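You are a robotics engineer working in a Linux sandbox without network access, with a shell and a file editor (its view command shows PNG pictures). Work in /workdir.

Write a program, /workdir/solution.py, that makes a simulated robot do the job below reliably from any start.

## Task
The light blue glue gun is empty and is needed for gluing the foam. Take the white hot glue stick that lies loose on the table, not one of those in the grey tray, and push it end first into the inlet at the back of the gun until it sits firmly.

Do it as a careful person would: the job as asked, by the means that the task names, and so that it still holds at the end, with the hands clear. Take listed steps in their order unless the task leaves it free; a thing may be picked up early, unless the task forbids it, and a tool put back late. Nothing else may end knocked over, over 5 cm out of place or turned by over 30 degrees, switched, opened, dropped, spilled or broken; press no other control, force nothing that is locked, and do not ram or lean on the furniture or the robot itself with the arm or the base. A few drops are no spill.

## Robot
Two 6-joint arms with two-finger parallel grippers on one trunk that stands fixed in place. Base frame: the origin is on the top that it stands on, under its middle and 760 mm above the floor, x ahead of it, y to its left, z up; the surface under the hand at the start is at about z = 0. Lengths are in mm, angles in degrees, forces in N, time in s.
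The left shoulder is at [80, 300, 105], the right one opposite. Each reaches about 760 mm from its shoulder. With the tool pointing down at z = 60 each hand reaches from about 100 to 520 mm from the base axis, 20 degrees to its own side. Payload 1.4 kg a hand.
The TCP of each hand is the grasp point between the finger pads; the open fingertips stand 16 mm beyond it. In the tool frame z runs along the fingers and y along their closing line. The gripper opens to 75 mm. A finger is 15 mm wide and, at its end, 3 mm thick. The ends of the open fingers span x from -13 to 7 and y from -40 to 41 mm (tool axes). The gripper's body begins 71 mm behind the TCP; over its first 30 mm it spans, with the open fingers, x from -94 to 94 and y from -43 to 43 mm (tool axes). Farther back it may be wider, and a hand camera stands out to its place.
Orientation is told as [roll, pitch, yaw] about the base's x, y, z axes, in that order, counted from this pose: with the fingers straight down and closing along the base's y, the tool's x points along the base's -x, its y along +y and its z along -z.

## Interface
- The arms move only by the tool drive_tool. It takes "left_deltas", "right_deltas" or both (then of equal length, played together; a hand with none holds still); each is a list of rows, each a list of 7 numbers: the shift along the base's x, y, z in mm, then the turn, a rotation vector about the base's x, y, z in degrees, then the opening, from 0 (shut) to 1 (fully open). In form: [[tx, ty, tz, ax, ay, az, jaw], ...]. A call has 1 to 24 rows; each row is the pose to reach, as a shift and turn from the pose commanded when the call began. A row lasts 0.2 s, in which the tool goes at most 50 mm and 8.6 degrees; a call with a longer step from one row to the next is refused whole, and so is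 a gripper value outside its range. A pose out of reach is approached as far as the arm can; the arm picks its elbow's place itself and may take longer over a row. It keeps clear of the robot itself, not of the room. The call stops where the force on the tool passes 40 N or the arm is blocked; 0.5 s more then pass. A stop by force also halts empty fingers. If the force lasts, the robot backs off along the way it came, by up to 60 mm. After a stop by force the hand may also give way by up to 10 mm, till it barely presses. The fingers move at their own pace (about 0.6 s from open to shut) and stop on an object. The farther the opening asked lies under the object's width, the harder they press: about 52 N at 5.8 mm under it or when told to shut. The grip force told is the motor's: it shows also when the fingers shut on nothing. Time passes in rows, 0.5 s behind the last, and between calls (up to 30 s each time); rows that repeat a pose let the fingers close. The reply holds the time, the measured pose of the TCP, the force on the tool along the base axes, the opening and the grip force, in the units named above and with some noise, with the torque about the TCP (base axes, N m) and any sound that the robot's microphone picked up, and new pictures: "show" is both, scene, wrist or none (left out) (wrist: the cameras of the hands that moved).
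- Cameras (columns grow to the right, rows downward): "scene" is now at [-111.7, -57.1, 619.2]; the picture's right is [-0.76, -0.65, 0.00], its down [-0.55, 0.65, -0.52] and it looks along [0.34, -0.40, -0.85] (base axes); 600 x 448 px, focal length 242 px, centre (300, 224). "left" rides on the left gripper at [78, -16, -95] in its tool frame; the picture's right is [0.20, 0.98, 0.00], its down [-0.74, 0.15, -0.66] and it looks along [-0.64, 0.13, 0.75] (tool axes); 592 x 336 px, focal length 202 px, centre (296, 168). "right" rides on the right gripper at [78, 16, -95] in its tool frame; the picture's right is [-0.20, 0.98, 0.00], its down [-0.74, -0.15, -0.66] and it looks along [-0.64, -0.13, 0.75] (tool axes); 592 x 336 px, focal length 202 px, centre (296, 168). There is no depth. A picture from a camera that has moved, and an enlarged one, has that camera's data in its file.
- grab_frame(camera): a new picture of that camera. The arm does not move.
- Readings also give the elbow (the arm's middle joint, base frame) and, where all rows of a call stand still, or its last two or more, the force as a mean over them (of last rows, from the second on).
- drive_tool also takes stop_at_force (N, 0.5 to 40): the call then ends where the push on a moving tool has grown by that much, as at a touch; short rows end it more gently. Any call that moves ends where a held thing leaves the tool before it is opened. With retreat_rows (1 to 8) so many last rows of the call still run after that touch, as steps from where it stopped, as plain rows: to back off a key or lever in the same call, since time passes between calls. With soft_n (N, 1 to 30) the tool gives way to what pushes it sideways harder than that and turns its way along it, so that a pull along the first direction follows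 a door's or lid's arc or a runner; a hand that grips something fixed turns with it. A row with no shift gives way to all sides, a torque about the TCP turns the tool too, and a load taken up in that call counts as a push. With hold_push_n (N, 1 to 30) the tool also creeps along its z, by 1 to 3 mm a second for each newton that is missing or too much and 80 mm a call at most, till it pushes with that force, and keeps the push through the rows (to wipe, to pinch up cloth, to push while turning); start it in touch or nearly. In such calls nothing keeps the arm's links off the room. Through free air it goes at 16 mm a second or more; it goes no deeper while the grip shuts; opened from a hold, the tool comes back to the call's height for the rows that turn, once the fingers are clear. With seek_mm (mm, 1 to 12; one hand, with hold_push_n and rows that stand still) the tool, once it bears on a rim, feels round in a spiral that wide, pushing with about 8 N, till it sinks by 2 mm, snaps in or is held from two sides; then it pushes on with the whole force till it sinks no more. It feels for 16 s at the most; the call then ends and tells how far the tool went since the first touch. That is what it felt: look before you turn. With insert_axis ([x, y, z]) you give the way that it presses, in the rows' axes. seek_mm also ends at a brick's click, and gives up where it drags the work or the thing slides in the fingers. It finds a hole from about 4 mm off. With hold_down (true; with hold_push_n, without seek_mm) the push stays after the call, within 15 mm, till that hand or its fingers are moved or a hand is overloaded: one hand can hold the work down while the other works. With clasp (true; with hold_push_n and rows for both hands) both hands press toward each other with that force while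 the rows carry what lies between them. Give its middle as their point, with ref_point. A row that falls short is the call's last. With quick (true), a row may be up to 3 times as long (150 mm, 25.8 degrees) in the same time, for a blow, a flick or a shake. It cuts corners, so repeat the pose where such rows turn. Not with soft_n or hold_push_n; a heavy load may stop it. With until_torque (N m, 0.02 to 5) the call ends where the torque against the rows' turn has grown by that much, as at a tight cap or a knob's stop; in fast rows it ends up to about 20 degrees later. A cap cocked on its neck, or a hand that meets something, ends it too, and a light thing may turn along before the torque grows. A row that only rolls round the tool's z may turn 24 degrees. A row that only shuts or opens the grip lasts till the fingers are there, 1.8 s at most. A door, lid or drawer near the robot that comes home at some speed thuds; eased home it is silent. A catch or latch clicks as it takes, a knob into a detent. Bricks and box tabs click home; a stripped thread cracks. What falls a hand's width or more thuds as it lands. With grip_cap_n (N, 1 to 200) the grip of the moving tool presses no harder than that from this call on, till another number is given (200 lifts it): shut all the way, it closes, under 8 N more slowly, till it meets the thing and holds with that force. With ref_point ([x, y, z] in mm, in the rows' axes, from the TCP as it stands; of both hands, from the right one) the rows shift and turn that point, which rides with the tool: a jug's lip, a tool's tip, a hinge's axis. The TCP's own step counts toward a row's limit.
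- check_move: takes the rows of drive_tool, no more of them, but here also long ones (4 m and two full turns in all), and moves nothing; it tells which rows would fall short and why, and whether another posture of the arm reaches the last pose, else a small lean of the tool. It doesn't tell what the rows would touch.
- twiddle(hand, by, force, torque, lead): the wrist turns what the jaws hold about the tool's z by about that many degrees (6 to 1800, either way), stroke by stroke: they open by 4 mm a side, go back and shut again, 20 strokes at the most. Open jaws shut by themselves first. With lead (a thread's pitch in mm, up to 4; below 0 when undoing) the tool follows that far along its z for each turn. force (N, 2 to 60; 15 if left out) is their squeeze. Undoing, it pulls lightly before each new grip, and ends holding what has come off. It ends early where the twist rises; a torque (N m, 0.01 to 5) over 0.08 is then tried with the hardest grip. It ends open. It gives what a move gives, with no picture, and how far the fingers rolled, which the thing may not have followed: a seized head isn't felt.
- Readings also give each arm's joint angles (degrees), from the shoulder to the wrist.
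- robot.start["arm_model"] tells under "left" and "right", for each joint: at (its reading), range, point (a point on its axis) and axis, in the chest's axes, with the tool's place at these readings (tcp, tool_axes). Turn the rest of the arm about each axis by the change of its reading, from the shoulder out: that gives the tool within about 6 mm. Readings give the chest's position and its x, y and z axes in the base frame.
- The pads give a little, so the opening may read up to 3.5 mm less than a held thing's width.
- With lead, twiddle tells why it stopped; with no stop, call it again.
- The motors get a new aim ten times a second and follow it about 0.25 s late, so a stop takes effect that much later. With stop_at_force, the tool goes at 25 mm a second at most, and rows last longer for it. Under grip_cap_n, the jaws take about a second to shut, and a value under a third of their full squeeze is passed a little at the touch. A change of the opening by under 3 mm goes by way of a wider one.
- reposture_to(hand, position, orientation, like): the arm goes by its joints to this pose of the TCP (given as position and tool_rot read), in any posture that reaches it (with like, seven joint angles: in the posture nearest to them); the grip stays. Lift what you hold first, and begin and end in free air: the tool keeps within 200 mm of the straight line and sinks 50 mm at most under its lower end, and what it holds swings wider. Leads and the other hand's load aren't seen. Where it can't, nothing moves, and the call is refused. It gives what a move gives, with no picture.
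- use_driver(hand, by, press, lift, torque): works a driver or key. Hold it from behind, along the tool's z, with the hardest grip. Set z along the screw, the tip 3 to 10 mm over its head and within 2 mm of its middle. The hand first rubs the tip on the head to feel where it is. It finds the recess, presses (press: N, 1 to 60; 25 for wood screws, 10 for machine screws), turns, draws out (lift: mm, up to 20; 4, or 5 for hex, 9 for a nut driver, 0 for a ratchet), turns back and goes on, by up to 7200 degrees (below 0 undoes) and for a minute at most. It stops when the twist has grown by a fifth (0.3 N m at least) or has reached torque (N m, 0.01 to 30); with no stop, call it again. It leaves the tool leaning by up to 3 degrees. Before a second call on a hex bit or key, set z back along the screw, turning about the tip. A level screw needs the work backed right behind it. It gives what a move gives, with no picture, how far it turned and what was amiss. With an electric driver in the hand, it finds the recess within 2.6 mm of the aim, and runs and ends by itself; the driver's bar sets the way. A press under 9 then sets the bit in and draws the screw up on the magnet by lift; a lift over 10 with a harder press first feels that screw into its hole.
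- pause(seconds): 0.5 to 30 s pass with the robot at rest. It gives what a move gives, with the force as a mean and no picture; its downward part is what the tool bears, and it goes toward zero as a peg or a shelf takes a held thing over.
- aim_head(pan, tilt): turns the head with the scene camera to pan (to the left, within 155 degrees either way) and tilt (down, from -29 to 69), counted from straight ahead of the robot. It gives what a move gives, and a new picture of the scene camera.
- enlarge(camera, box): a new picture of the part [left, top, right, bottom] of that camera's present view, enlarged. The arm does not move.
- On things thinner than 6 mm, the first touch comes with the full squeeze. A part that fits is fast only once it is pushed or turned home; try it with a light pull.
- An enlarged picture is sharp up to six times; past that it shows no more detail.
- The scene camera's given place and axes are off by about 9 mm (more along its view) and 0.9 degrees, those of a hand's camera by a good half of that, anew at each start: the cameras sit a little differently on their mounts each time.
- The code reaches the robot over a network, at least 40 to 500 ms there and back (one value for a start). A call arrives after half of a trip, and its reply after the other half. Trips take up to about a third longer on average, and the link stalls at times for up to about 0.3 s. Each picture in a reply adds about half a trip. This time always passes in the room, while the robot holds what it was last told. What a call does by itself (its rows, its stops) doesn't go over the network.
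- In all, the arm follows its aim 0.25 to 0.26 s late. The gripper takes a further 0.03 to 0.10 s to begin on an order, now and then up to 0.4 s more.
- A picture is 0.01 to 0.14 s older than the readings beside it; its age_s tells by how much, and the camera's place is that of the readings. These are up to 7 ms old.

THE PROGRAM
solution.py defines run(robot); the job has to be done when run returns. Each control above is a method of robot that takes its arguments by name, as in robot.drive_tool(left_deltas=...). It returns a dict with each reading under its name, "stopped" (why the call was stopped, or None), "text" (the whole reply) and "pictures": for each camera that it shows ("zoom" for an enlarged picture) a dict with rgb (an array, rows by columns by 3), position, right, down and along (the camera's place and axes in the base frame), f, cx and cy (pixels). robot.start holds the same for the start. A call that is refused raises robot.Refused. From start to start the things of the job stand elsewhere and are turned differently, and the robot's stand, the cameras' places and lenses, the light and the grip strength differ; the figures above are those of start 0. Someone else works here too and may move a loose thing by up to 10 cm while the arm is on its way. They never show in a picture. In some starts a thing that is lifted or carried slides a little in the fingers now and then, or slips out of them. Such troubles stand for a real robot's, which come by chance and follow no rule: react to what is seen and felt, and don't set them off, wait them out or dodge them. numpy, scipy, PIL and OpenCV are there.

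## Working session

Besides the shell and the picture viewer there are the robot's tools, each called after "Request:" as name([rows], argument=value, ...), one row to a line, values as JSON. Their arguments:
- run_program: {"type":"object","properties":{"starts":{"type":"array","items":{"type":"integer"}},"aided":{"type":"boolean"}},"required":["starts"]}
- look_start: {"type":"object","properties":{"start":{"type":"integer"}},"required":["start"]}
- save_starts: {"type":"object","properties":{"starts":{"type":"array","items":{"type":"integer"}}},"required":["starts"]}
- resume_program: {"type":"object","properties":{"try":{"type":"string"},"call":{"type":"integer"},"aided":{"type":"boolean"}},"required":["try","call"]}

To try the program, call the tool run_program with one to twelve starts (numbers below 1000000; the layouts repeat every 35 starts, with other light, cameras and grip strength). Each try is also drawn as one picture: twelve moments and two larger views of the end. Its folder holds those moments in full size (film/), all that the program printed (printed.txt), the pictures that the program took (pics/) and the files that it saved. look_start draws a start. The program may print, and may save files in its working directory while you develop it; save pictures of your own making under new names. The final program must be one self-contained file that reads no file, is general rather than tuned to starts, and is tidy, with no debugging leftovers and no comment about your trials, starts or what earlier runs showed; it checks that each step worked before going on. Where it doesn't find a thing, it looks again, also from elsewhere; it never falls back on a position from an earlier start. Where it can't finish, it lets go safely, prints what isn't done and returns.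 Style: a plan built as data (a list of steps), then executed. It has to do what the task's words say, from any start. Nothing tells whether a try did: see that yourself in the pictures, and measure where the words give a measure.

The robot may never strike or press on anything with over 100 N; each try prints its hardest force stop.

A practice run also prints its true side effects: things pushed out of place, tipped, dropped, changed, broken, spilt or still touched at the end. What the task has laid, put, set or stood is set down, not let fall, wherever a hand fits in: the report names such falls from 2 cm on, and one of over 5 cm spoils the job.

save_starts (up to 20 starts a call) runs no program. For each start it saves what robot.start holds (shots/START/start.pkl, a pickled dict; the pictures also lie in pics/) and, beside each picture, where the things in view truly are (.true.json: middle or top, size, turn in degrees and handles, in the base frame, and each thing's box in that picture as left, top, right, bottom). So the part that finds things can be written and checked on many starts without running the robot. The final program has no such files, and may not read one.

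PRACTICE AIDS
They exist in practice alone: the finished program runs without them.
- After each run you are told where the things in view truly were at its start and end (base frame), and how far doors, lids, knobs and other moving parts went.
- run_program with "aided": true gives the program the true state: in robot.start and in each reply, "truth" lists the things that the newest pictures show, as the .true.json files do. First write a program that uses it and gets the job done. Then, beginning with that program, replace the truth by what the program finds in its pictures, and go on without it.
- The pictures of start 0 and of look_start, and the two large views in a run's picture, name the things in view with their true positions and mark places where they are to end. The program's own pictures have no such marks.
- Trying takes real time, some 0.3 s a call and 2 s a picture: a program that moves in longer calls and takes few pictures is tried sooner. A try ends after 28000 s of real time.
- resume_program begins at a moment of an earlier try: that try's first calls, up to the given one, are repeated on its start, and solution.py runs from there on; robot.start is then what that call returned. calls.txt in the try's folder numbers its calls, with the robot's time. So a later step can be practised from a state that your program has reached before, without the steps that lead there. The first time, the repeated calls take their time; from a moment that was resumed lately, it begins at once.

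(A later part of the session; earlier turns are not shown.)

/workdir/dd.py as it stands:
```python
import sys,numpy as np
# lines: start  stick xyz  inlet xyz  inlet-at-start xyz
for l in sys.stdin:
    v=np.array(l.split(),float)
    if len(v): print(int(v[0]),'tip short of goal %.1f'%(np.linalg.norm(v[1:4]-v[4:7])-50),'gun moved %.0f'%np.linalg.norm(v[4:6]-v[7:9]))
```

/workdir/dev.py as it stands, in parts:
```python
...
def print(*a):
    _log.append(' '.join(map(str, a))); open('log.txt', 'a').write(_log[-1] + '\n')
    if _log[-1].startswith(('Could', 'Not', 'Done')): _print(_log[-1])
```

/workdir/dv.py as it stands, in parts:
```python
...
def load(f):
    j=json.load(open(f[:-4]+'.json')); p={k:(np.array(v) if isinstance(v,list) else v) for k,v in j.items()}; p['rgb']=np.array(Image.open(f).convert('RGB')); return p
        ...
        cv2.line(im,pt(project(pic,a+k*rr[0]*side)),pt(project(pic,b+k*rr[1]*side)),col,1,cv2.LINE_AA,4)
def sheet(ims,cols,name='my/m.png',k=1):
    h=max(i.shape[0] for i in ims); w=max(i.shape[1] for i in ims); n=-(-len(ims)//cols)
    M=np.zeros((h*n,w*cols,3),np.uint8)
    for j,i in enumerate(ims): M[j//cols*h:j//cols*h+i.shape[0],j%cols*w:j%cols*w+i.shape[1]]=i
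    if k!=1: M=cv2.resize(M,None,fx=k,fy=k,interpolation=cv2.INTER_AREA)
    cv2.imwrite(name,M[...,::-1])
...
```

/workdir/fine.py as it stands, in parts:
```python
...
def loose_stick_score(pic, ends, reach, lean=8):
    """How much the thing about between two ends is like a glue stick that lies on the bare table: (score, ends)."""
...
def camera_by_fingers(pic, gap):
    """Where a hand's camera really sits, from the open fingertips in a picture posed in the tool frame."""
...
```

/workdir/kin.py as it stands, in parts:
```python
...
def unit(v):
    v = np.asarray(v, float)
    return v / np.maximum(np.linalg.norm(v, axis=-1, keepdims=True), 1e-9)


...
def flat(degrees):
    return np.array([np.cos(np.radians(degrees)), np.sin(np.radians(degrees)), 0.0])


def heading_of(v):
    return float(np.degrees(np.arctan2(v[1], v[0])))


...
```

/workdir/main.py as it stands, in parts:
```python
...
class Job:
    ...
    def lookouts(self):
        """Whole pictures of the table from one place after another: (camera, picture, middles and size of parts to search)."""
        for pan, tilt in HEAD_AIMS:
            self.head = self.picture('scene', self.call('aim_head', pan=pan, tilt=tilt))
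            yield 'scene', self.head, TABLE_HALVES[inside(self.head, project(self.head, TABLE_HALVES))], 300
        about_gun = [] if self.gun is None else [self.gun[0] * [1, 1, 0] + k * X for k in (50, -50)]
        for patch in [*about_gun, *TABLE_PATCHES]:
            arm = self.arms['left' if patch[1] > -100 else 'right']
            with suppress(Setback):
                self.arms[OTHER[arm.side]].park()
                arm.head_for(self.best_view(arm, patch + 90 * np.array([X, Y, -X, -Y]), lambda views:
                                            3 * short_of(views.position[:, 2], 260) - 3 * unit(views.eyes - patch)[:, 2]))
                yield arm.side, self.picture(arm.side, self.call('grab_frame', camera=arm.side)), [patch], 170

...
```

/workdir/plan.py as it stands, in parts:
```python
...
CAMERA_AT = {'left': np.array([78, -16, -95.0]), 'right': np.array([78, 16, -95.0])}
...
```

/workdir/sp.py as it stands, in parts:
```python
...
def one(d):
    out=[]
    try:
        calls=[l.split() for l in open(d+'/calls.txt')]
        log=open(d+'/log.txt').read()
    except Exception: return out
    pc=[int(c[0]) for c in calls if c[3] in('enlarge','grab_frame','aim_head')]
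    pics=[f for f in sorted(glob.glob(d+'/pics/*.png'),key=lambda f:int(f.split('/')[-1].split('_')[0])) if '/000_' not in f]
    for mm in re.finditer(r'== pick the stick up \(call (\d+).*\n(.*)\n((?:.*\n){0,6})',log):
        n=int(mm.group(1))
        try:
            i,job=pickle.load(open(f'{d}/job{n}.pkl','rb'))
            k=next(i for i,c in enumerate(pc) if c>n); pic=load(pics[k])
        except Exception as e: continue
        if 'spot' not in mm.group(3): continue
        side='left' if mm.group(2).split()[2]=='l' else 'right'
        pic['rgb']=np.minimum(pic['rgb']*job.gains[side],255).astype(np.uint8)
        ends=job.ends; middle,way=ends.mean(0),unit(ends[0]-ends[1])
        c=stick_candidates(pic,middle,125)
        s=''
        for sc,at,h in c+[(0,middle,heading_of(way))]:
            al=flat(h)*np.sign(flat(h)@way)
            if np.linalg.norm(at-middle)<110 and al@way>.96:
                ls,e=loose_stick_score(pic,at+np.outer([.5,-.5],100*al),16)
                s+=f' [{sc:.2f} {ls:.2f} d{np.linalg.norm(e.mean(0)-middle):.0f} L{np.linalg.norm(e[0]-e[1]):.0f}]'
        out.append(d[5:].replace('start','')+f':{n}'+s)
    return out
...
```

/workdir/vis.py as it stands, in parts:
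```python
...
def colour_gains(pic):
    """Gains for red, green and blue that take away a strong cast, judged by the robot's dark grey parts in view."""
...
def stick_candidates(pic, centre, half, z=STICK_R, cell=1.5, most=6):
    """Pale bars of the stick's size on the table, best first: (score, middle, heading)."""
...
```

Request:
run_program(starts=[1025,1026,1027,1028,1029,1030,1031,1032,1033,1034,1035])

```text
start 1025: the program ran to its end; ended at 245 s after 151 calls; force stops 0; side effects: none; picture: runs/044_start1025/film.png
truly, at the start (base frame, mm): hot glue stick middle [477.0, -243.0, 4.0], turned -79.0 degrees; glue gun inlet top [298.0, -174.0, 71.0], turned 92.0 degrees; bamboo board middle [361.0, 284.0, 8.0], turned -97.0 degrees; glue gun cord middle [373.0, -282.0, 6.0]; card fence middle [300.0, 300.0, 16.0], turned -126.0 degrees; felt pen middle [301.0, 237.0, 21.0], turned -37.0 degrees; glue gun middle [306.0, -157.0, 55.0], turned -116.0 degrees; glue gun trigger middle [302.0, -165.0, 31.0], turned to -0.0 degrees (shut 0.0, open 24.0); glue gun plug middle [558.0, -370.0, 45.0], turned -90.0 degrees; long foam slab middle [565.0, 270.0, 11.0], turned -96.0 degrees; foam crumb middle [545.0, 398.0, 3.0], turned -25.0 degrees; foam crumb middle [508.0, 152.0, 3.0], turned -75.0 degrees; pen cap middle [254.0, 174.0, 22.0], turned -37.0 degrees; pen cap middle [540.0, -167.0, 10.0], turned 179.0 degrees; pen cap middle [570.0, -171.0, 10.0], turned 180.0 degrees; hot glue stick middle [430.0, -85.0, 7.0], turned -5.0 degrees
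truly, at the end (base frame, mm): hot glue stick middle [319.0, -139.0, 98.0], turned -16.0 degrees; glue gun inlet top [301.0, -177.0, 71.0], turned 92.0 degrees; glue gun middle [309.0, -161.0, 55.0], turned -116.0 degrees; glue gun trigger middle [305.0, -169.0, 31.0], turned to -0.0 degrees (shut 0.0, open 24.0); wire stand middle [281.0, -219.0, 12.0], turned to -0.0 degrees (shut 0.0, open 125.0); card fence middle [300.0, 300.0, 16.0], turned -126.0 degrees; glue gun cord middle [374.0, -282.0, 7.0]; felt pen middle [301.0, 237.0, 21.0], turned -37.0 degrees; pen cap middle [254.0, 174.0, 22.0], turned -37.0 degrees; bamboo board middle [361.0, 284.0, 8.0], turned -97.0 degrees
truly, parts that move: glue gun trigger turns from 0 (shut) to 24 (open) degrees: -0 at the start, -0 to -0 on the way, -0 at the end; wire stand turns from 0 (shut) to 125 (open) degrees: -0 at the start, -0 to -0 on the way, -0 at the end; socket switch turns from -11 (shut) to 11 (open) degrees: -11 at the start, -11 to -11 on the way, -11 at the end
Done: the stick sits firmly in the gun.

start 1026: the program ran to its end; ended at 211 s after 139 calls; force stops 0; side effects: none; picture: runs/044_start1026/film.png
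truly, at the start (base frame, mm): glue gun inlet top [274.0, -253.0, 70.0], turned 23.0 degrees; bamboo board middle [311.0, 284.0, 8.0], turned -97.0 degrees; long foam slab middle [515.0, 270.0, 11.0], turned -96.0 degrees; foam crumb middle [458.0, 152.0, 3.0], turned -75.0 degrees; foam wing middle [610.0, 346.0, 5.0], turned -110.0 degrees; foam crumb middle [560.0, 150.0, 3.0], turned 25.0 degrees; foam wing middle [617.0, 311.0, 5.0], turned 75.0 degrees; small foam block middle [488.0, 85.0, 11.0], turned -81.0 degrees; foam egg middle [502.0, 515.0, 27.0], turned -160.0 degrees; foam flower middle [623.0, 235.0, 5.0], turned -90.0 degrees; foam wing middle [644.0, 304.0, 5.0], turned 115.0 degrees; foam wing middle [641.0, 339.0, 5.0], turned -52.0 degrees; foam flower middle [627.0, 198.0, 5.0], turned -73.0 degrees; trimmings tray middle [645.0, 270.0, 6.0], turned -88.0 degrees; card offcut middle [388.0, 45.0, 0.0], turned -70.0 degrees; foam egg middle [567.0, 514.0, 27.0], turned -155.0 degrees
truly, at the end (base frame, mm): hot glue stick middle [309.0, -255.0, 100.0], turned 4.0 degrees; glue gun inlet top [269.0, -254.0, 70.0], turned 24.0 degrees; glue gun middle [288.0, -255.0, 55.0], turned 177.0 degrees; glue gun trigger middle [281.0, -254.0, 31.0], turned to -0.0 degrees (shut 0.0, open 24.0); card fence middle [250.0, 300.0, 16.0], turned -126.0 degrees; felt pen middle [251.0, 237.0, 21.0], turned -37.0 degrees; bamboo board middle [311.0, 284.0, 8.0], turned -97.0 degrees; wire stand middle [226.0, -252.0, 9.0], turned to -0.0 degrees (shut 0.0, open 125.0); pen cap middle [204.0, 174.0, 22.0], turned -37.0 degrees; glue gun cord middle [324.0, -335.0, 7.0]
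truly, parts that move: wire stand turns from 0 (shut) to 125 (open) degrees: -0 at the start, -0 to -0 on the way, -0 at the end; glue gun trigger turns from 0 (shut) to 24 (open) degrees: -0 at the start, -0 to -0 on the way, -0 at the end; socket switch turns from -11 (shut) to 11 (open) degrees: -11 at the start, -11 to -11 on the way, -11 at the end
Done: the stick sits firmly in the gun.

start 1027: the program ran to its end; ended at 171 s after 127 calls; force stops 0; side effects: none; picture: runs/044_start1027/film.png
truly, at the start (base frame, mm): glue gun inlet top [305.0, -107.0, 69.0], turned -97.0 degrees; bamboo board middle [361.0, 334.0, 8.0], turned -97.0 degrees; glue gun cord middle [348.0, -295.0, 6.0]; felt pen middle [301.0, 287.0, 21.0], turned -37.0 degrees; card fence middle [300.0, 350.0, 16.0], turned -126.0 degrees; glue gun plug middle [558.0, -320.0, 45.0], turned -90.0 degrees; pen cap middle [254.0, 224.0, 22.0], turned -37.0 degrees; long foam slab middle [565.0, 320.0, 11.0], turned -96.0 degrees; glue gun middle [294.0, -122.0, 53.0], turned 55.0 degrees; glue gun trigger middle [299.0, -115.0, 29.0], turned to -0.0 degrees (shut 0.0, open 24.0); card offcut middle [438.0, 95.0, 0.0], turned -70.0 degrees; small foam block middle [538.0, 135.0, 11.0], turned -81.0 degrees; card offcut middle [410.0, 86.0, 0.0], turned 0.0 degrees; pen cap middle [540.0, -117.0, 10.0], turned 179.0 degrees; socket switch middle [637.0, -320.0, 38.0], turned to -11.0 degrees (shut -11.0, open 11.0); card offcut middle [466.0, 86.0, 0.0], turned 70.0 degrees
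truly, at the end (base frame, mm): hot glue stick middle [283.0, -139.0, 97.0], turned 30.0 degrees; glue gun inlet top [307.0, -104.0, 69.0], turned -97.0 degrees; glue gun middle [296.0, -120.0, 53.0], turned 56.0 degrees; felt pen middle [301.0, 287.0, 21.0], turned -37.0 degrees; glue gun cord middle [348.0, -295.0, 6.0]; pen cap middle [254.0, 224.0, 22.0], turned -37.0 degrees; card fence middle [300.0, 350.0, 16.0], turned -126.0 degrees; glue gun trigger middle [301.0, -113.0, 29.0], turned to -0.0 degrees (shut 0.0, open 24.0)
truly, parts that move: glue gun trigger turns from 0 (shut) to 24 (open) degrees: -0 at the start, -0 to -0 on the way, -0 at the end; socket switch turns from -11 (shut) to 11 (open) degrees: -11 at the start, -11 to -11 on the way, -11 at the end; wire stand turns from 0 (shut) to 125 (open) degrees: -0 at the start, -0 to -0 on the way, -0 at the end
Done: the stick sits firmly in the gun.

start 1028: the program ran to its end; ended at 243 s after 188 calls; force stops 0; side effects: none; picture: runs/044_start1028/film.png
truly, at the start (base frame, mm): glue gun inlet top [300.0, -208.0, 69.0], turned -143.0 degrees; bamboo board middle [361.0, 284.0, 8.0], turned -97.0 degrees; glue gun cord middle [345.0, -340.0, 6.0]; card fence middle [300.0, 300.0, 16.0], turned -126.0 degrees; felt pen middle [301.0, 237.0, 21.0], turned -37.0 degrees; wire stand middle [344.0, -200.0, 9.0], turned to -0.0 degrees (shut 0.0, open 125.0); glue gun middle [282.0, -211.0, 53.0], turned 10.0 degrees; glue gun plug middle [558.0, -370.0, 45.0], turned -90.0 degrees; long foam slab middle [565.0, 270.0, 11.0], turned -96.0 degrees; foam crumb middle [545.0, 398.0, 3.0], turned -25.0 degrees; pen cap middle [254.0, 174.0, 22.0], turned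 -37.0 degrees; foam crumb middle [508.0, 152.0, 3.0], turned -75.0 degrees; pen cap middle [540.0, -167.0, 10.0], turned 179.0 degrees; pen cap middle [570.0, -171.0, 10.0], turned 180.0 degrees; hot glue stick middle [430.0, -85.0, 7.0], turned -5.0 degrees; hot glue stick middle [446.0, -87.0, 7.0], turned -4.0 degrees
truly, at the end (base frame, mm): hot glue stick middle [265.0, -214.0, 98.0], turned 143.0 degrees; glue gun inlet top [305.0, -207.0, 69.0], turned -142.0 degrees; glue gun middle [286.0, -210.0, 53.0], turned 11.0 degrees; card fence middle [300.0, 300.0, 16.0], turned -126.0 degrees; felt pen middle [301.0, 237.0, 21.0], turned -37.0 degrees; glue gun trigger middle [294.0, -209.0, 29.0], turned to -0.0 degrees (shut 0.0, open 24.0); pen cap middle [254.0, 174.0, 22.0], turned -37.0 degrees; bamboo board middle [361.0, 284.0, 8.0], turned -97.0 degrees; glue gun cord middle [347.0, -341.0, 6.0]
truly, parts that move: wire stand turns from 0 (shut) to 125 (open) degrees: -0 at the start, -0 to -0 on the way, -0 at the end; glue gun trigger turns from 0 (shut) to 24 (open) degrees: -0 at the start, -0 to -0 on the way, -0 at the end; socket switch turns from -11 (shut) to 11 (open) degrees: -11 at the start, -11 to -11 on the way, -11 at the end
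Could not put its tip into the inlet: the stick was not seen at the inlet.
Done: the stick sits firmly in the gun.

start 1029: the program ran to its end; ended at 254 s after 149 calls; force stops 0; side effects: none; picture: runs/044_start1029/film.png
truly, at the start (base frame, mm): hot glue stick middle [427.0, -345.0, 4.0], turned -4.0 degrees; glue gun inlet top [321.0, -291.0, 70.0], turned 104.0 degrees; glue gun middle [325.0, -273.0, 55.0], turned -107.0 degrees; bamboo board middle [361.0, 284.0, 8.0], turned -97.0 degrees; glue gun trigger middle [321.0, -281.0, 31.0], turned to -0.0 degrees (shut 0.0, open 24.0); glue gun cord middle [371.0, -324.0, 7.0]; card fence middle [300.0, 300.0, 16.0], turned -126.0 degrees; felt pen middle [301.0, 237.0, 21.0], turned -37.0 degrees; wire stand middle [304.0, -333.0, 11.0], turned to -0.0 degrees (shut 0.0, open 125.0); long foam slab middle [565.0, 270.0, 11.0], turned -96.0 degrees; glue gun plug middle [558.0, -370.0, 45.0], turned -90.0 degrees; foam crumb middle [545.0, 398.0, 3.0], turned -25.0 degrees; foam crumb middle [508.0, 152.0, 3.0], turned -75.0 degrees; pen cap middle [254.0, 174.0, 22.0], turned -37.0 degrees; pen cap middle [540.0, -167.0, 10.0], turned 179.0 degrees; pen cap middle [570.0, -171.0, 10.0], turned 180.0 degrees
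truly, at the end (base frame, mm): hot glue stick middle [338.0, -255.0, 98.0], turned 46.0 degrees; glue gun inlet top [325.0, -293.0, 69.0], turned 99.0 degrees; glue gun middle [330.0, -276.0, 53.0], turned -108.0 degrees; card fence middle [300.0, 300.0, 16.0], turned -126.0 degrees; felt pen middle [301.0, 237.0, 21.0], turned -37.0 degrees; pen cap middle [254.0, 174.0, 22.0], turned -37.0 degrees; bamboo board middle [361.0, 284.0, 8.0], turned -97.0 degrees; glue gun trigger middle [328.0, -283.0, 29.0], turned to -0.0 degrees (shut 0.0, open 24.0); wire stand middle [311.0, -336.0, 9.0], turned to -0.0 degrees (shut 0.0, open 125.0)
truly, parts that move: glue gun trigger turns from 0 (shut) to 24 (open) degrees: -0 at the start, -0 to -0 on the way, -0 at the end; wire stand turns from 0 (shut) to 125 (open) degrees: -0 at the start, -0 to -0 on the way, -0 at the end; socket switch turns from -11 (shut) to 11 (open) degrees: -11 at the start, -11 to -11 on the way, -11 at the end
Done: the stick sits firmly in the gun.

start 1030: the program ran to its end; ended at 191 s after 159 calls; force stops 0; side effects: none; picture: runs/044_start1030/film.png
truly, at the start (base frame, mm): glue gun inlet top [335.0, -244.0, 71.0], turned 114.0 degrees; glue gun middle [336.0, -225.0, 55.0], turned -94.0 degrees; bamboo board middle [361.0, 284.0, 8.0], turned -97.0 degrees; glue gun cord middle [356.0, -304.0, 7.0]; glue gun trigger middle [336.0, -234.0, 31.0], turned to -0.0 degrees (shut 0.0, open 24.0); wire stand middle [332.0, -290.0, 12.0], turned to -0.0 degrees (shut 0.0, open 125.0); card fence middle [300.0, 300.0, 16.0], turned -126.0 degrees; felt pen middle [301.0, 237.0, 21.0], turned -37.0 degrees; glue gun plug middle [558.0, -370.0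, 45.0], turned -90.0 degrees; long foam slab middle [565.0, 270.0, 11.0], turned -96.0 degrees; pen cap middle [254.0, 174.0, 22.0], turned -37.0 degrees; foam crumb middle [508.0, 152.0, 3.0], turned -75.0 degrees; pen cap middle [540.0, -167.0, 10.0], turned 179.0 degrees; pen cap middle [570.0, -171.0, 10.0], turned 180.0 degrees; hot glue stick middle [430.0, -85.0, 7.0], turned -5.0 degrees; hot glue stick middle [446.0, -87.0, 7.0], turned -4.0 degrees
truly, at the end (base frame, mm): hot glue stick middle [340.0, -208.0, 98.0], turned 146.0 degrees; glue gun inlet top [334.0, -249.0, 71.0], turned 111.0 degrees; glue gun middle [336.0, -231.0, 55.0], turned -97.0 degrees; glue gun trigger middle [335.0, -240.0, 31.0], turned to -0.0 degrees (shut 0.0, open 24.0); wire stand middle [328.0, -295.0, 12.0], turned to -0.0 degrees (shut 0.0, open 125.0); card fence middle [300.0, 300.0, 16.0], turned -126.0 degrees; felt pen middle [301.0, 237.0, 21.0], turned -37.0 degrees; glue gun cord middle [356.0, -305.0, 7.0]; pen cap middle [254.0, 174.0, 22.0], turned -37.0 degrees; bamboo board middle [361.0, 284.0, 8.0], turned -97.0 degrees
truly, parts that move: glue gun trigger turns from 0 (shut) to 24 (open) degrees: -0 at the start, -0 to -0 on the way, -0 at the end; wire stand turns from 0 (shut) to 125 (open) degrees: -0 at the start, -0 to -0 on the way, -0 at the end; socket switch turns from -11 (shut) to 11 (open) degrees: -11 at the start, -11 to -11 on the way, -11 at the end
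Done: the stick sits firmly in the gun.

start 1031: the program ran to its end; ended at 208 s after 134 calls; force stops 1, the hardest at 42 N; side effects: none; picture: runs/044_start1031/film.png
truly, at the start (base frame, mm): glue gun inlet top [315.0, -240.0, 69.0], turned -90.0 degrees; glue gun middle [307.0, -257.0, 53.0], turned 63.0 degrees; glue gun trigger middle [311.0, -250.0, 29.0], turned to -0.0 degrees (shut 0.0, open 24.0); bamboo board middle [361.0, 234.0, 8.0], turned -97.0 degrees; card fence middle [300.0, 250.0, 16.0], turned -126.0 degrees; wire stand middle [336.0, -201.0, 9.0], turned to -0.0 degrees (shut 0.0, open 125.0); glue gun cord middle [345.0, -401.0, 6.0]; felt pen middle [301.0, 187.0, 21.0], turned -37.0 degrees; pen cap middle [540.0, -217.0, 10.0], turned 179.0 degrees; foam crumb middle [545.0, 348.0, 3.0], turned -25.0 degrees; hot glue stick middle [430.0, -135.0, 7.0], turned -5.0 degrees; hot glue stick middle [446.0, -137.0, 7.0], turned -4.0 degrees; glue stick tray middle [455.0, -135.0, 8.0], turned -94.0 degrees; hot glue stick middle [462.0, -135.0, 7.0], turned -3.0 degrees; hot glue stick middle [478.0, -137.0, 7.0], turned -5.0 degrees; long foam slab middle [565.0, 220.0, 11.0], turned -96.0 degrees
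truly, at the end (base frame, mm): hot glue stick middle [301.0, -274.0, 97.0], turned 124.0 degrees; glue gun inlet top [319.0, -237.0, 69.0], turned -89.0 degrees; glue gun middle [311.0, -254.0, 53.0], turned 63.0 degrees; glue gun trigger middle [315.0, -246.0, 29.0], turned to -0.0 degrees (shut 0.0, open 24.0); card fence middle [300.0, 250.0, 16.0], turned -126.0 degrees; wire stand middle [339.0, -197.0, 9.0], turned to -0.0 degrees (shut 0.0, open 125.0); glue gun cord middle [346.0, -400.0, 6.0]; felt pen middle [301.0, 187.0, 21.0], turned -37.0 degrees; bamboo board middle [361.0, 234.0, 8.0], turned -97.0 degrees; ruler middle [212.0, -140.0, 1.0], turned -87.0 degrees; pen cap middle [254.0, 124.0, 22.0], turned -37.0 degrees
truly, parts that move: glue gun trigger turns from 0 (shut) to 24 (open) degrees: -0 at the start, -0 to -0 on the way, -0 at the end; wire stand turns from 0 (shut) to 125 (open) degrees: -0 at the start, -0 to -0 on the way, -0 at the end
Done: the stick sits firmly in the gun.

start 1032: the program ran to its end; ended at 191 s after 135 calls; force stops 0; side effects: none; picture: runs/044_start1032/film.png
truly, at the start (base frame, mm): glue gun inlet top [346.0, -156.0, 69.0], turned -100.0 degrees; bamboo board middle [361.0, 284.0, 8.0], turned -97.0 degrees; glue gun cord middle [348.0, -342.0, 6.0]; card fence middle [300.0, 300.0, 16.0], turned -126.0 degrees; glue gun middle [335.0, -171.0, 53.0], turned 53.0 degrees; felt pen middle [301.0, 237.0, 21.0], turned -37.0 degrees; glue gun trigger middle [340.0, -165.0, 29.0], turned to -0.0 degrees (shut 0.0, open 24.0); glue gun plug middle [558.0, -370.0, 45.0], turned -90.0 degrees; long foam slab middle [565.0, 270.0, 11.0], turned -96.0 degrees; wire stand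 middle [373.0, -121.0, 9.0], turned to -0.0 degrees (shut 0.0, open 125.0); foam crumb middle [508.0, 152.0, 3.0], turned -75.0 degrees; pen cap middle [254.0, 174.0, 22.0], turned -37.0 degrees; pen cap middle [540.0, -167.0, 10.0], turned 179.0 degrees; pen cap middle [570.0, -171.0, 10.0], turned 180.0 degrees; hot glue stick middle [430.0, -85.0, 7.0], turned -5.0 degrees; hot glue stick middle [446.0, -87.0, 7.0], turned -4.0 degrees
truly, at the end (base frame, mm): hot glue stick middle [321.0, -189.0, 97.0], turned 80.0 degrees; glue gun inlet top [346.0, -156.0, 69.0], turned -99.0 degrees; card fence middle [300.0, 300.0, 16.0], turned -126.0 degrees; felt pen middle [301.0, 237.0, 21.0], turned -37.0 degrees; glue gun middle [335.0, -171.0, 53.0], turned 53.0 degrees; pen cap middle [254.0, 174.0, 22.0], turned -37.0 degrees; bamboo board middle [361.0, 284.0, 8.0], turned -97.0 degrees; glue gun trigger middle [340.0, -164.0, 29.0], turned to -0.0 degrees (shut 0.0, open 24.0)
truly, parts that move: glue gun trigger turns from 0 (shut) to 24 (open) degrees: -0 at the start, -0 to -0 on the way, -0 at the end; wire stand turns from 0 (shut) to 125 (open) degrees: -0 at the start, -0 to 0.1 on the way, 0 at the end
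Done: the stick sits firmly in the gun.

start 1033: the program ran to its end; ended at 155 s after 135 calls; force stops 0; side effects: none; picture: runs/044_start1033/film.png
truly, at the start (base frame, mm): glue gun inlet top [298.0, -179.0, 69.0], turned -89.0 degrees; bamboo board middle [361.0, 284.0, 8.0], turned -97.0 degrees; card fence middle [300.0, 300.0, 16.0], turned -126.0 degrees; glue gun cord middle [346.0, -351.0, 6.0]; felt pen middle [301.0, 237.0, 21.0], turned -37.0 degrees; glue gun middle [290.0, -196.0, 53.0], turned 64.0 degrees; glue gun trigger middle [293.0, -188.0, 29.0], turned to -0.0 degrees (shut 0.0, open 24.0); long foam slab middle [565.0, 270.0, 11.0], turned -96.0 degrees; glue gun plug middle [558.0, -370.0, 45.0], turned -90.0 degrees; foam crumb middle [508.0, 152.0, 3.0], turned -75.0 degrees; pen cap middle [254.0, 174.0, 22.0], turned -37.0 degrees; pen cap middle [540.0, -167.0, 10.0], turned 179.0 degrees; pen cap middle [570.0, -171.0, 10.0], turned 180.0 degrees; craft chick middle [581.0, 436.0, 38.0], turned -104.0 degrees; hot glue stick middle [430.0, -85.0, 7.0], turned -5.0 degrees; hot glue stick middle [446.0, -87.0, 7.0], turned -4.0 degrees
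truly, at the end (base frame, mm): hot glue stick middle [280.0, -215.0, 97.0], turned 124.0 degrees; glue gun inlet top [300.0, -178.0, 69.0], turned -89.0 degrees; glue gun middle [291.0, -195.0, 53.0], turned 64.0 degrees; card fence middle [300.0, 300.0, 16.0], turned -126.0 degrees; felt pen middle [301.0, 237.0, 21.0], turned -37.0 degrees; pen cap middle [254.0, 174.0, 22.0], turned -37.0 degrees; bamboo board middle [361.0, 284.0, 8.0], turned -97.0 degrees; glue gun trigger middle [295.0, -188.0, 29.0], turned to -0.0 degrees (shut 0.0, open 24.0); glue gun cord middle [346.0, -351.0, 6.0]
truly, parts that move: glue gun trigger turns from 0 (shut) to 24 (open) degrees: -0 at the start, -0 to -0 on the way, -0 at the end; wire stand turns from 0 (shut) to 125 (open) degrees: -0 at the start, -0 to 0.1 on the way, -0 at the end; socket switch turns from -11 (shut) to 11 (open) degrees: -11 at the start, -11 to -11 on the way, -11 at the end
Done: the stick sits firmly in the gun.

start 1034: the program ran to its end; ended at 300 s after 240 calls; force stops 0; side effects: none; picture: runs/044_start1034/film.png
truly, at the start (base frame, mm): glue gun inlet top [239.0, -197.0, 69.0], turned -143.0 degrees; bamboo board middle [311.0, 284.0, 8.0], turned -97.0 degrees; glue gun plug middle [508.0, -370.0, 45.0], turned -90.0 degrees; glue gun cord middle [292.0, -336.0, 6.0]; long foam slab middle [515.0, 270.0, 11.0], turned -96.0 degrees; card fence middle [250.0, 300.0, 16.0], turned -126.0 degrees; pen cap middle [490.0, -167.0, 10.0], turned 179.0 degrees; felt pen middle [251.0, 237.0, 21.0], turned -37.0 degrees; foam crumb middle [458.0, 152.0, 3.0], turned -75.0 degrees; pen cap middle [520.0, -171.0, 10.0], turned 180.0 degrees; glue gun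 middle [221.0, -200.0, 53.0], turned 10.0 degrees; craft chick middle [531.0, 436.0, 38.0], turned -104.0 degrees; socket switch middle [587.0, -370.0, 38.0], turned to -11.0 degrees (shut -11.0, open 11.0); pen cap middle [550.0, -167.0, 10.0], turned -180.0 degrees; hot glue stick middle [396.0, -87.0, 7.0], turned -4.0 degrees; hot glue stick middle [428.0, -87.0, 7.0], turned -5.0 degrees
truly, at the end (base frame, mm): hot glue stick middle [207.0, -202.0, 97.0], turned -12.0 degrees; glue gun inlet top [247.0, -194.0, 69.0], turned -143.0 degrees; glue gun middle [229.0, -197.0, 53.0], turned 10.0 degrees; card fence middle [250.0, 300.0, 16.0], turned -126.0 degrees; felt pen middle [251.0, 237.0, 21.0], turned -37.0 degrees; glue gun trigger middle [237.0, -196.0, 29.0], turned to -0.0 degrees (shut 0.0, open 24.0); bamboo board middle [311.0, 284.0, 8.0], turned -97.0 degrees; pen cap middle [204.0, 174.0, 22.0], turned -37.0 degrees; glue gun cord middle [294.0, -336.0, 6.0]; wire stand middle [291.0, -186.0, 9.0], turned to -0.0 degrees (shut 0.0, open 125.0)
truly, parts that move: socket switch turns from -11 (shut) to 11 (open) degrees: -11 at the start, -11 to -11 on the way, -11 at the end; glue gun trigger turns from 0 (shut) to 24 (open) degrees: -0 at the start, -0 to -0 on the way, -0 at the end; wire stand turns from 0 (shut) to 125 (open) degrees: -0 at the start, -0 to -0 on the way, -0 at the end
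Could not put its tip into the inlet: the stick did not enter the inlet.
Done: the stick sits firmly in the gun.

start 1035: the program ran to its end; ended at 171 s after 135 calls; force stops 0; side effects: none; picture: runs/044_start1035/film.png
truly, at the start (base frame, mm): hot glue stick middle [318.0, -358.0, 6.0], turned -164.0 degrees; glue gun inlet top [304.0, -167.0, 69.0], turned 28.0 degrees; glue gun cord middle [372.0, -278.0, 6.0]; bamboo board middle [361.0, 334.0, 8.0], turned -97.0 degrees; felt pen middle [301.0, 287.0, 21.0], turned -37.0 degrees; card fence middle [300.0, 350.0, 16.0], turned -126.0 degrees; glue gun middle [323.0, -167.0, 53.0], turned -179.0 degrees; glue gun plug middle [558.0, -320.0, 45.0], turned -90.0 degrees; foam crumb middle [508.0, 202.0, 3.0], turned -75.0 degrees; pen cap middle [254.0, 224.0, 22.0], turned -37.0 degrees; long foam slab middle [565.0, 320.0, 11.0], turned -96.0 degrees; card offcut middle [438.0, 95.0, 0.0], turned -70.0 degrees; small foam block middle [538.0, 135.0, 11.0], turned -81.0 degrees; card offcut middle [410.0, 86.0, 0.0], turned 0.0 degrees; socket switch middle [637.0, -320.0, 38.0], turned to -11.0 degrees (shut -11.0, open 11.0); pen cap middle [540.0, -117.0, 10.0], turned 179.0 degrees
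truly, at the end (base frame, mm): hot glue stick middle [346.0, -164.0, 97.0], turned -97.0 degrees; glue gun inlet top [305.0, -165.0, 69.0], turned 27.0 degrees; glue gun middle [323.0, -165.0, 53.0], turned 180.0 degrees; felt pen middle [301.0, 287.0, 21.0], turned -37.0 degrees; pen cap middle [254.0, 224.0, 22.0], turned -37.0 degrees; card fence middle [300.0, 350.0, 16.0], turned -126.0 degrees; glue gun trigger middle [315.0, -165.0, 29.0], turned to -0.0 degrees (shut 0.0, open 24.0); bamboo board middle [361.0, 334.0, 8.0], turned -97.0 degrees; glue gun cord middle [372.0, -278.0, 7.0]; wire stand middle [260.0, -165.0, 9.0], turned to -0.0 degrees (shut 0.0, open 125.0)
truly, parts that move: socket switch turns from -11 (shut) to 11 (open) degrees: -11 at the start, -11 to -11 on the way, -11 at the end; glue gun trigger turns from 0 (shut) to 24 (open) degrees: -0 at the start, -0 to -0 on the way, -0 at the end; wire stand turns from 0 (shut) to 125 (open) degrees: -0 at the start, -0 to -0 on the way, -0 at the end
Done: the stick sits firmly in the gun.
```

```bash
cd /workdir && python3 dd.py <<'EOF'
1025 319 -139 98 301 -177 71 298 -174
1026 309 -255 100 269 -254 70 274 -253
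1027 283 -139 97 307 -104 69 305 -107
1028 265 -214 98 305 -207 69 300 -208
1029 338 -255 98 325 -293 69 321 -291
1030 340 -208 98 334 -249 71 335 -244
1031 301 -274 97 319 -237 69 315 -240
1032 321 -189 97 346 -156 69 346 -156
1033 280 -215 97 300 -178 69 298 -179
1034 207 -202 97 247 -194 69 239 -197
1035 346 -164 97 305 -165 69 304 -167
EOF
grep -h Could runs/04[234]_*/printed.txt | sort | uniq -c; grep -l Could runs/04[234]_*/printed.txt | wc -l; cmp solution.py runs/044_start1035/solution.py && echo same; grep -n -i -E "force|stop" runs/044_start1031/calls.txt runs/043_start1016/calls.txt | head; ls runs/044_start1031/film; grep -n '#' solution.py | grep -v -e '-----' | cut -c1-160; grep -n -E 'open\(|pickle|truth|import' solution.py
```

```text
1025 tip short of goal -0.0 gun moved 4
1026 tip short of goal 0.0 gun moved 5
1027 tip short of goal 0.8 gun moved 4
1028 tip short of goal -0.1 gun moved 5
1029 tip short of goal -0.5 gun moved 4
1030 tip short of goal -0.5 gun moved 5
1031 tip short of goal -0.2 gun moved 5
1032 tip short of goal -0.0 gun moved 0
1033 tip short of goal 0.5 gun moved 2
1034 tip short of goal -0.5 gun moved 9
1035 tip short of goal -0.3 gun moved 2
      1 Could not check that it sits firmly: it is not seen at its full depth.
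      1 Could not pick the stick up: the stick is not in the fingers.
      1 Could not pick the stick up: the stick is not where it was.
      1 Could not put its tip into the inlet: the gun is not where it was.
      3 Could not put its tip into the inlet: the stick did not enter the inlet.
      1 Could not put its tip into the inlet: the stick was not seen at the inlet.
8
same
00_0s.png
01_13s.png
02_37s.png
03_49s.png
04_69s.png
05_87s.png
06_103s.png
07_123s.png
08_145s.png
09_161s.png
10_192s.png
11_208s.png
19:# A pose is (position, axes); the columns of axes are the frame's x, y and z.
64:# Joints: swing, shoulder, elbow, wrist pitch, wrist yaw, roll.
111:NOTHING = np.zeros((0, 4))  # an empty set of spheres (x, y, z, radius)
206:# The gun's frame: origin in the middle of the inlet's face, x into the barrel, z to the gun's top.
208:DARK_MARKS = np.array([[0, 0, 4], [48, 0, 22], [72, 0, 20.5], [112, 0, 2]])  # ring, lamp, dot, nozzle
536:FINGER_END = np.array([4.0, 2.4, 16.0])  # a finger's front corner, its y counted from the pad
580:PICK_POINT = np.array([-2, 0, 12.0])  # where the fingers pinch a stick that lies on the table
581:PUSH_POINT = np.array([-2, 0, 3.0])  # where they pinch it to push it home
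582:FREE_DEPTH, SEATED_DEPTH = 28.0, 42.0  # this far the stick slides in with no force, and this far it can be pushed
583:STANDOFF = 35.0  # the tip is first brought this far behind the inlet
584:SLANT_COSTS = {-16: 1.3, -8: 0.25, 0: 0, 8: 0.05, 16: 0.25, 22: 0.55}  # by the stick's slant in the fingers
716:        outs = spares + np.clip(arm.lens['position'][0] - 28, 44, 48)  # so that its camera sees past the tip
826:SEEN_WIDTH = 7.25  # the stick's width in a picture, with the blur of its edges
827:ENTERED = 7.0  # the tip cannot be this far beyond the inlet's face unless it is in the bore
830:IN_HAND, IN_GUN = ('held', 'askew'), ('started', 'unchecked', 'seated')  # states of the stick, besides 'lying'
831:SEARCH = [(0, 0), (0, 0), (1, 0), (0, -1), (-1, 0), (0, 1)]  # aims at the inlet, try by try
832:TABLE_HALVES = np.array([(290, -190, 0), (290, 200, 0.0)])  # searched by the head
833:TABLE_PATCHES = np.array([(180, -120, 0), (420, -300, 0), (240, -340, 0), (400, -60, 0), (220, 120, 0.0)])  # by the hands
857:        self.stick = None  # tip and way of the held stick, in the tool frame
858:        self.sighting = None  # a line in the tool frame on which the hand's camera last saw that stick
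859:        self.way_out = None  # the readings to go straight back to from close work
860:        self.lens = posed_in(self.read(), job.reading['pictures'][side])  # its camera, in the tool frame
978:        self.ends = self.table = None  # the lying stick, and a picture of the table about it
979:        self.pinch = None  # the readings with which the stick was picked up
981:        self.witness = None  # the camera that watches the inlet besides the feeding hand's own
1120:    with suppress(Setback):  # the other arm may be in its way
1389:    room = np.linalg.norm(arm.stick[0] - PICK_POINT) - 17  # till the fingers meet the gun
1480:    proofs = 1 if job.pushes else 2  # a stick that was lost has to be seen in the gun from two places
1508:# when: the states of the stick that call for the step; tries: how often it may fail before the job is given up
8:from collections import namedtuple
9:from contextlib import contextmanager, suppress
10:from itertools import product
12:import cv2
13:import numpy as np
14:from scipy import ndimage as ndi
15:from scipy.sparse.csgraph import dijkstra
16:from scipy.spatial.transform import Rotation as Rot, Slerp
```

```bash
cd /workdir && cat > pm.py <<'EOF'
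import sys,glob
from dv import *
# pm.py RUNDIR first last cols scale : montage of the pictures taken between two calls
d,a,b=sys.argv[1],int(sys.argv[2]),int(sys.argv[3])
calls=[l.split() for l in open(d+'/calls.txt')]
pc=[c for c in calls if c[3] in('enlarge','grab_frame','aim_head')]
pics=[f for f in sorted(glob.glob(d+'/pics/*.png'),key=lambda f:int(f.split('/')[-1].split('_')[0])) if '/000_' not in f]
ims=[]
for c,f in zip(pc,pics):
    if a<=int(c[0])<=b:
        im=np.array(Image.open(f).convert('RGB')); im=cv2.resize(im,None,fx=592/im.shape[1],fy=592/im.shape[1],interpolation=cv2.INTER_AREA)[:400].copy(); cv2.putText(im,f'{c[0]} {c[1]}s',(6,30),0,1,(255,0,0),2); ims.append(im)
sheet(ims,int(sys.argv[4]),sys.argv[6] if len(sys.argv)>6 else 'my/m.png',float(sys.argv[5]))
EOF
python3 pm.py runs/043_start1013 7 48 5 0.45 my/a.png; python3 pm.py runs/043_start1022 7 36 5 0.45 my/b.png
```

```text
(no output)
```

View /workdir/my/a.png

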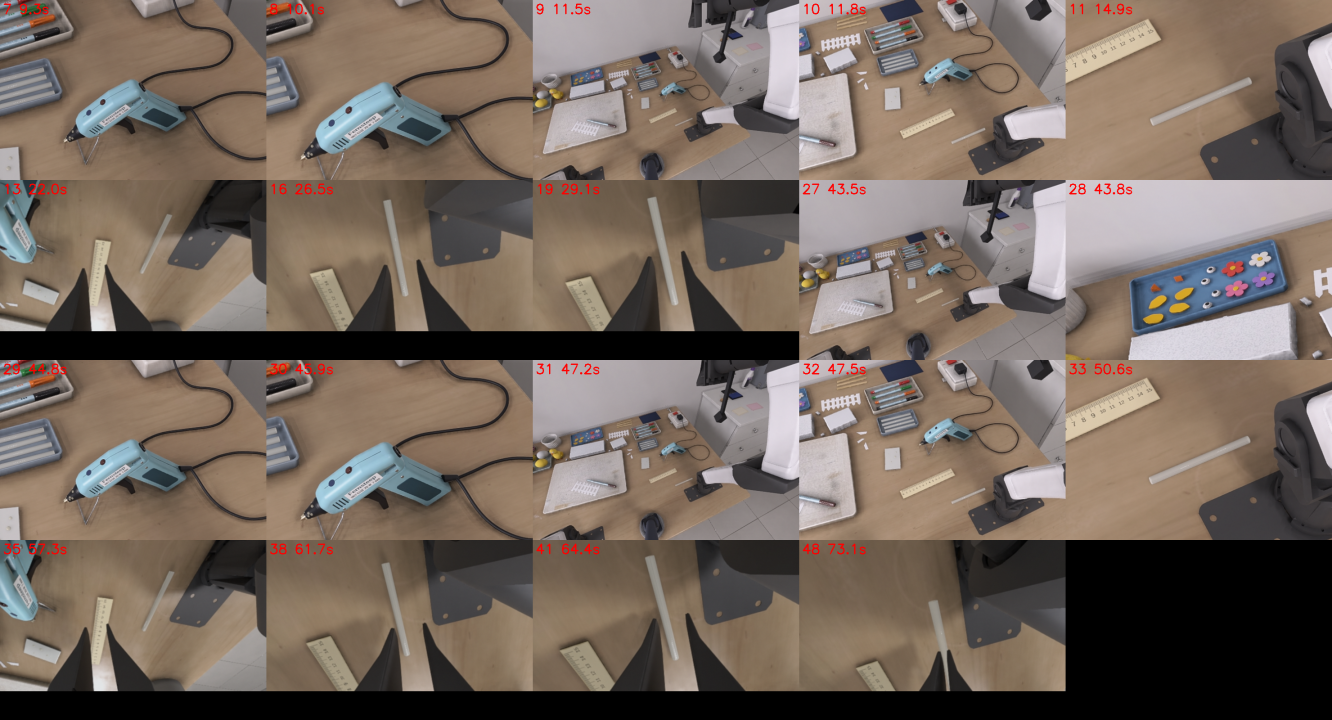

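View /workdir/my/b.png

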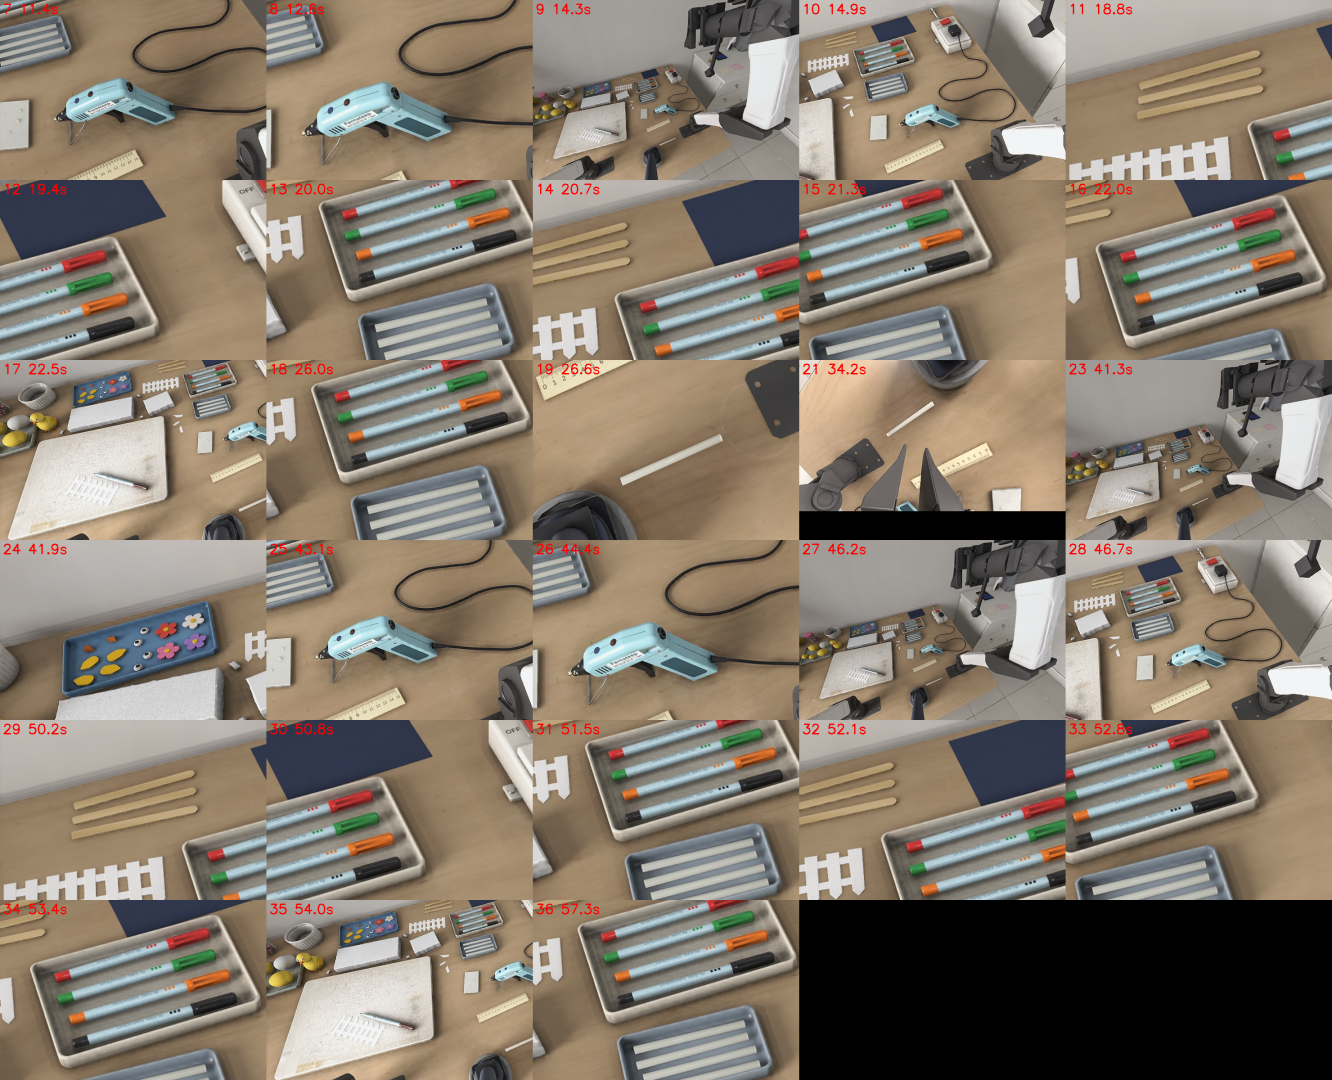

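```bash
cd /workdir && cat > t.py <<'EOF'
from dv import *
d='runs/043_start1022'
calls=[l.split() for l in open(d+'/calls.txt')]
pc=[int(c[0]) for c in calls if c[3] in('enlarge','grab_frame','aim_head')]
pics=[f for f in sorted(glob.glob(d+'/pics/*.png'),key=lambda f:int(f.split('/')[-1].split('_')[0])) if '/000_' not in f]
P={c:f for c,f in zip(pc,pics)}
np.set_printoptions(precision=1,suppress=True)
g={c:colour_gains(load(f'{d}/pics/000_{c}.png')) for c in('scene','left','right')}
def L(c,cam):
    p=load(P[c]); p['rgb']=np.minimum(p['rgb']*g[cam],255).astype(np.uint8); return p
t=L(17,'scene'); c=stick_candidates(t,np.array([290,200,0.]),330); print([(round(s,2),p,h) for s,p,h in c])
s,m,h=c[1]; sc,ends=loose_stick_score(L(19,'scene'),m+np.outer([-.5,.5],100*flat(h)),10); print(sc,ends,heading_of(ends[1]-ends[0]))
mid=ends.mean(0); way=unit(ends[0]-ends[1])
for k in (21,39,40):
  if k in P:
    p=L(k,'left'); print(k,p['position'])
    for s,at,h in stick_candidates(p,mid,125):
        ls,e=loose_stick_score(p,at+np.outer([.5,-.5],100*flat(h)),16); print('  ',round(s,2),at-mid,h,round(abs(flat(h)@way),3),round(ls,2),np.linalg.norm(e[0]-e[1]).round())
EOF
python3 t.py
```

```text
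[(0.81, array([458. , -71.5,   3.5]), 90.0), (0.8, array([ 33.2, -88.3,   3.5]), 93.0), (0.68, array([521. , -14.5,   3.5]), 0.0), (0.61, array([504.5, -92.1,   3.5]), 87.0), (0.59, array([136.8, -85.9,   3.5]), 93.0), (0.56, array([582.5, -64.7,   3.5]), 87.0)]
0.9999487996101379 [[  32.8 -142.1    3.5]
 [  33.6  -42.3    3.5]] 89.57947705344203
21 [ 45.3 -51.8 216.5]
   0.99 [  0.  -46.5   0. ] 90.0 1.0 0.98 107.0
   0.53 [107.2  -0.8   0. ] 96.0 0.994 0.0 95.0
   0.46 [-0.9 -6.1  0. ] 96.0 0.994 0.31 108.0
   0.41 [-5.1 75.4  0. ] 87.0 0.999 0.13 62.0
   0.36 [-51.7   2.3   0. ] 27.0 0.461 0.0 52.0
39 [135.7  -1.5 175.5]
   0.97 [-12.1 -59.4   0. ] 87.0 0.999 0.82 97.0
   0.61 [103.9 -55.4   0. ] 96.0 0.994 0.1 142.0
   0.48 [101.7  -5.9   0. ] 96.0 0.994 0.21 100.0
   0.42 [-83.   49.4   0. ] 87.0 0.999 0.0 92.0
   0.35 [-73.  97.   0.] 177.0 0.045 0.0 45.0
   0.34 [-45.3  23.4   0. ] 87.0 0.999 0.13 72.0
```

```bash
cd /workdir && cat >> t.py <<'EOF'
from plan import CAMERA_AT
print('----')
for side,c in (('left',3),('right',4)):
    p0=load(f'{d}/pics/000_{side}.png'); p1=load(P[c])
    # tool frame from the camera's nominal mount
    sg=1 if side=='left' else -1
    cam=np.array([[0.20*sg,0.98,0],[-0.74,0.15*sg,-0.66],[-0.64,0.13*sg,0.75]]); U,_,V=np.linalg.svd(cam); cam=U@V
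    lens={**p0,'position':CAMERA_AT[side],'right':cam[0],'down':cam[1],'along':cam[2],'rgb':np.maximum(p0['rgb'],p1['rgb'])}
    sc,eye=camera_by_fingers(lens,75); print(side,round(sc,2),eye-CAMERA_AT[side])
    for k in (21,39):
        p=L(k,side); R=np.array([p['right'],p['down'],p['along']]).T@cam
        p['position']=p['position']+R@(eye-CAMERA_AT[side])
        s,at,h=stick_candidates(p,mid,125)[0]; ls,e=loose_stick_score(p,at+np.outer([.5,-.5],100*flat(h)),16)
        print('  ',k,round(s,2),at-mid,round(ls,2),np.linalg.norm(e[0]-e[1]).round())
EOF
python3 t.py | sed -n '/----/,$p'; python3 - <<'EOF'
import pickle
print({k:v for k,v in pickle.load(open('/workdir/my/layouts.pkl','rb')).items() if k==1022%35})
EOF
```

```text
----
left 0.87 [ 3.3 -2.3 -7.3]
   21 0.99 [ -1.5 -49.5   0. ] 0.63 112.0
   39 0.97 [-13.5 -55.5   0. ] 0.43 101.0
right 0.79 [-1.8 -6.9 -6.3]
   21 1.0 [  1.9 -64.5   0. ] 0.69 111.0
   39 0.98 [-22.8 -63.4   0. ] 0.26 102.0
{7: {'ring': array([ 224.32249657, -178.65368742]), 'yaw': 73.0, 'stick': array([  48., -104.,    4.]), 'sdir': 87.0}}
```

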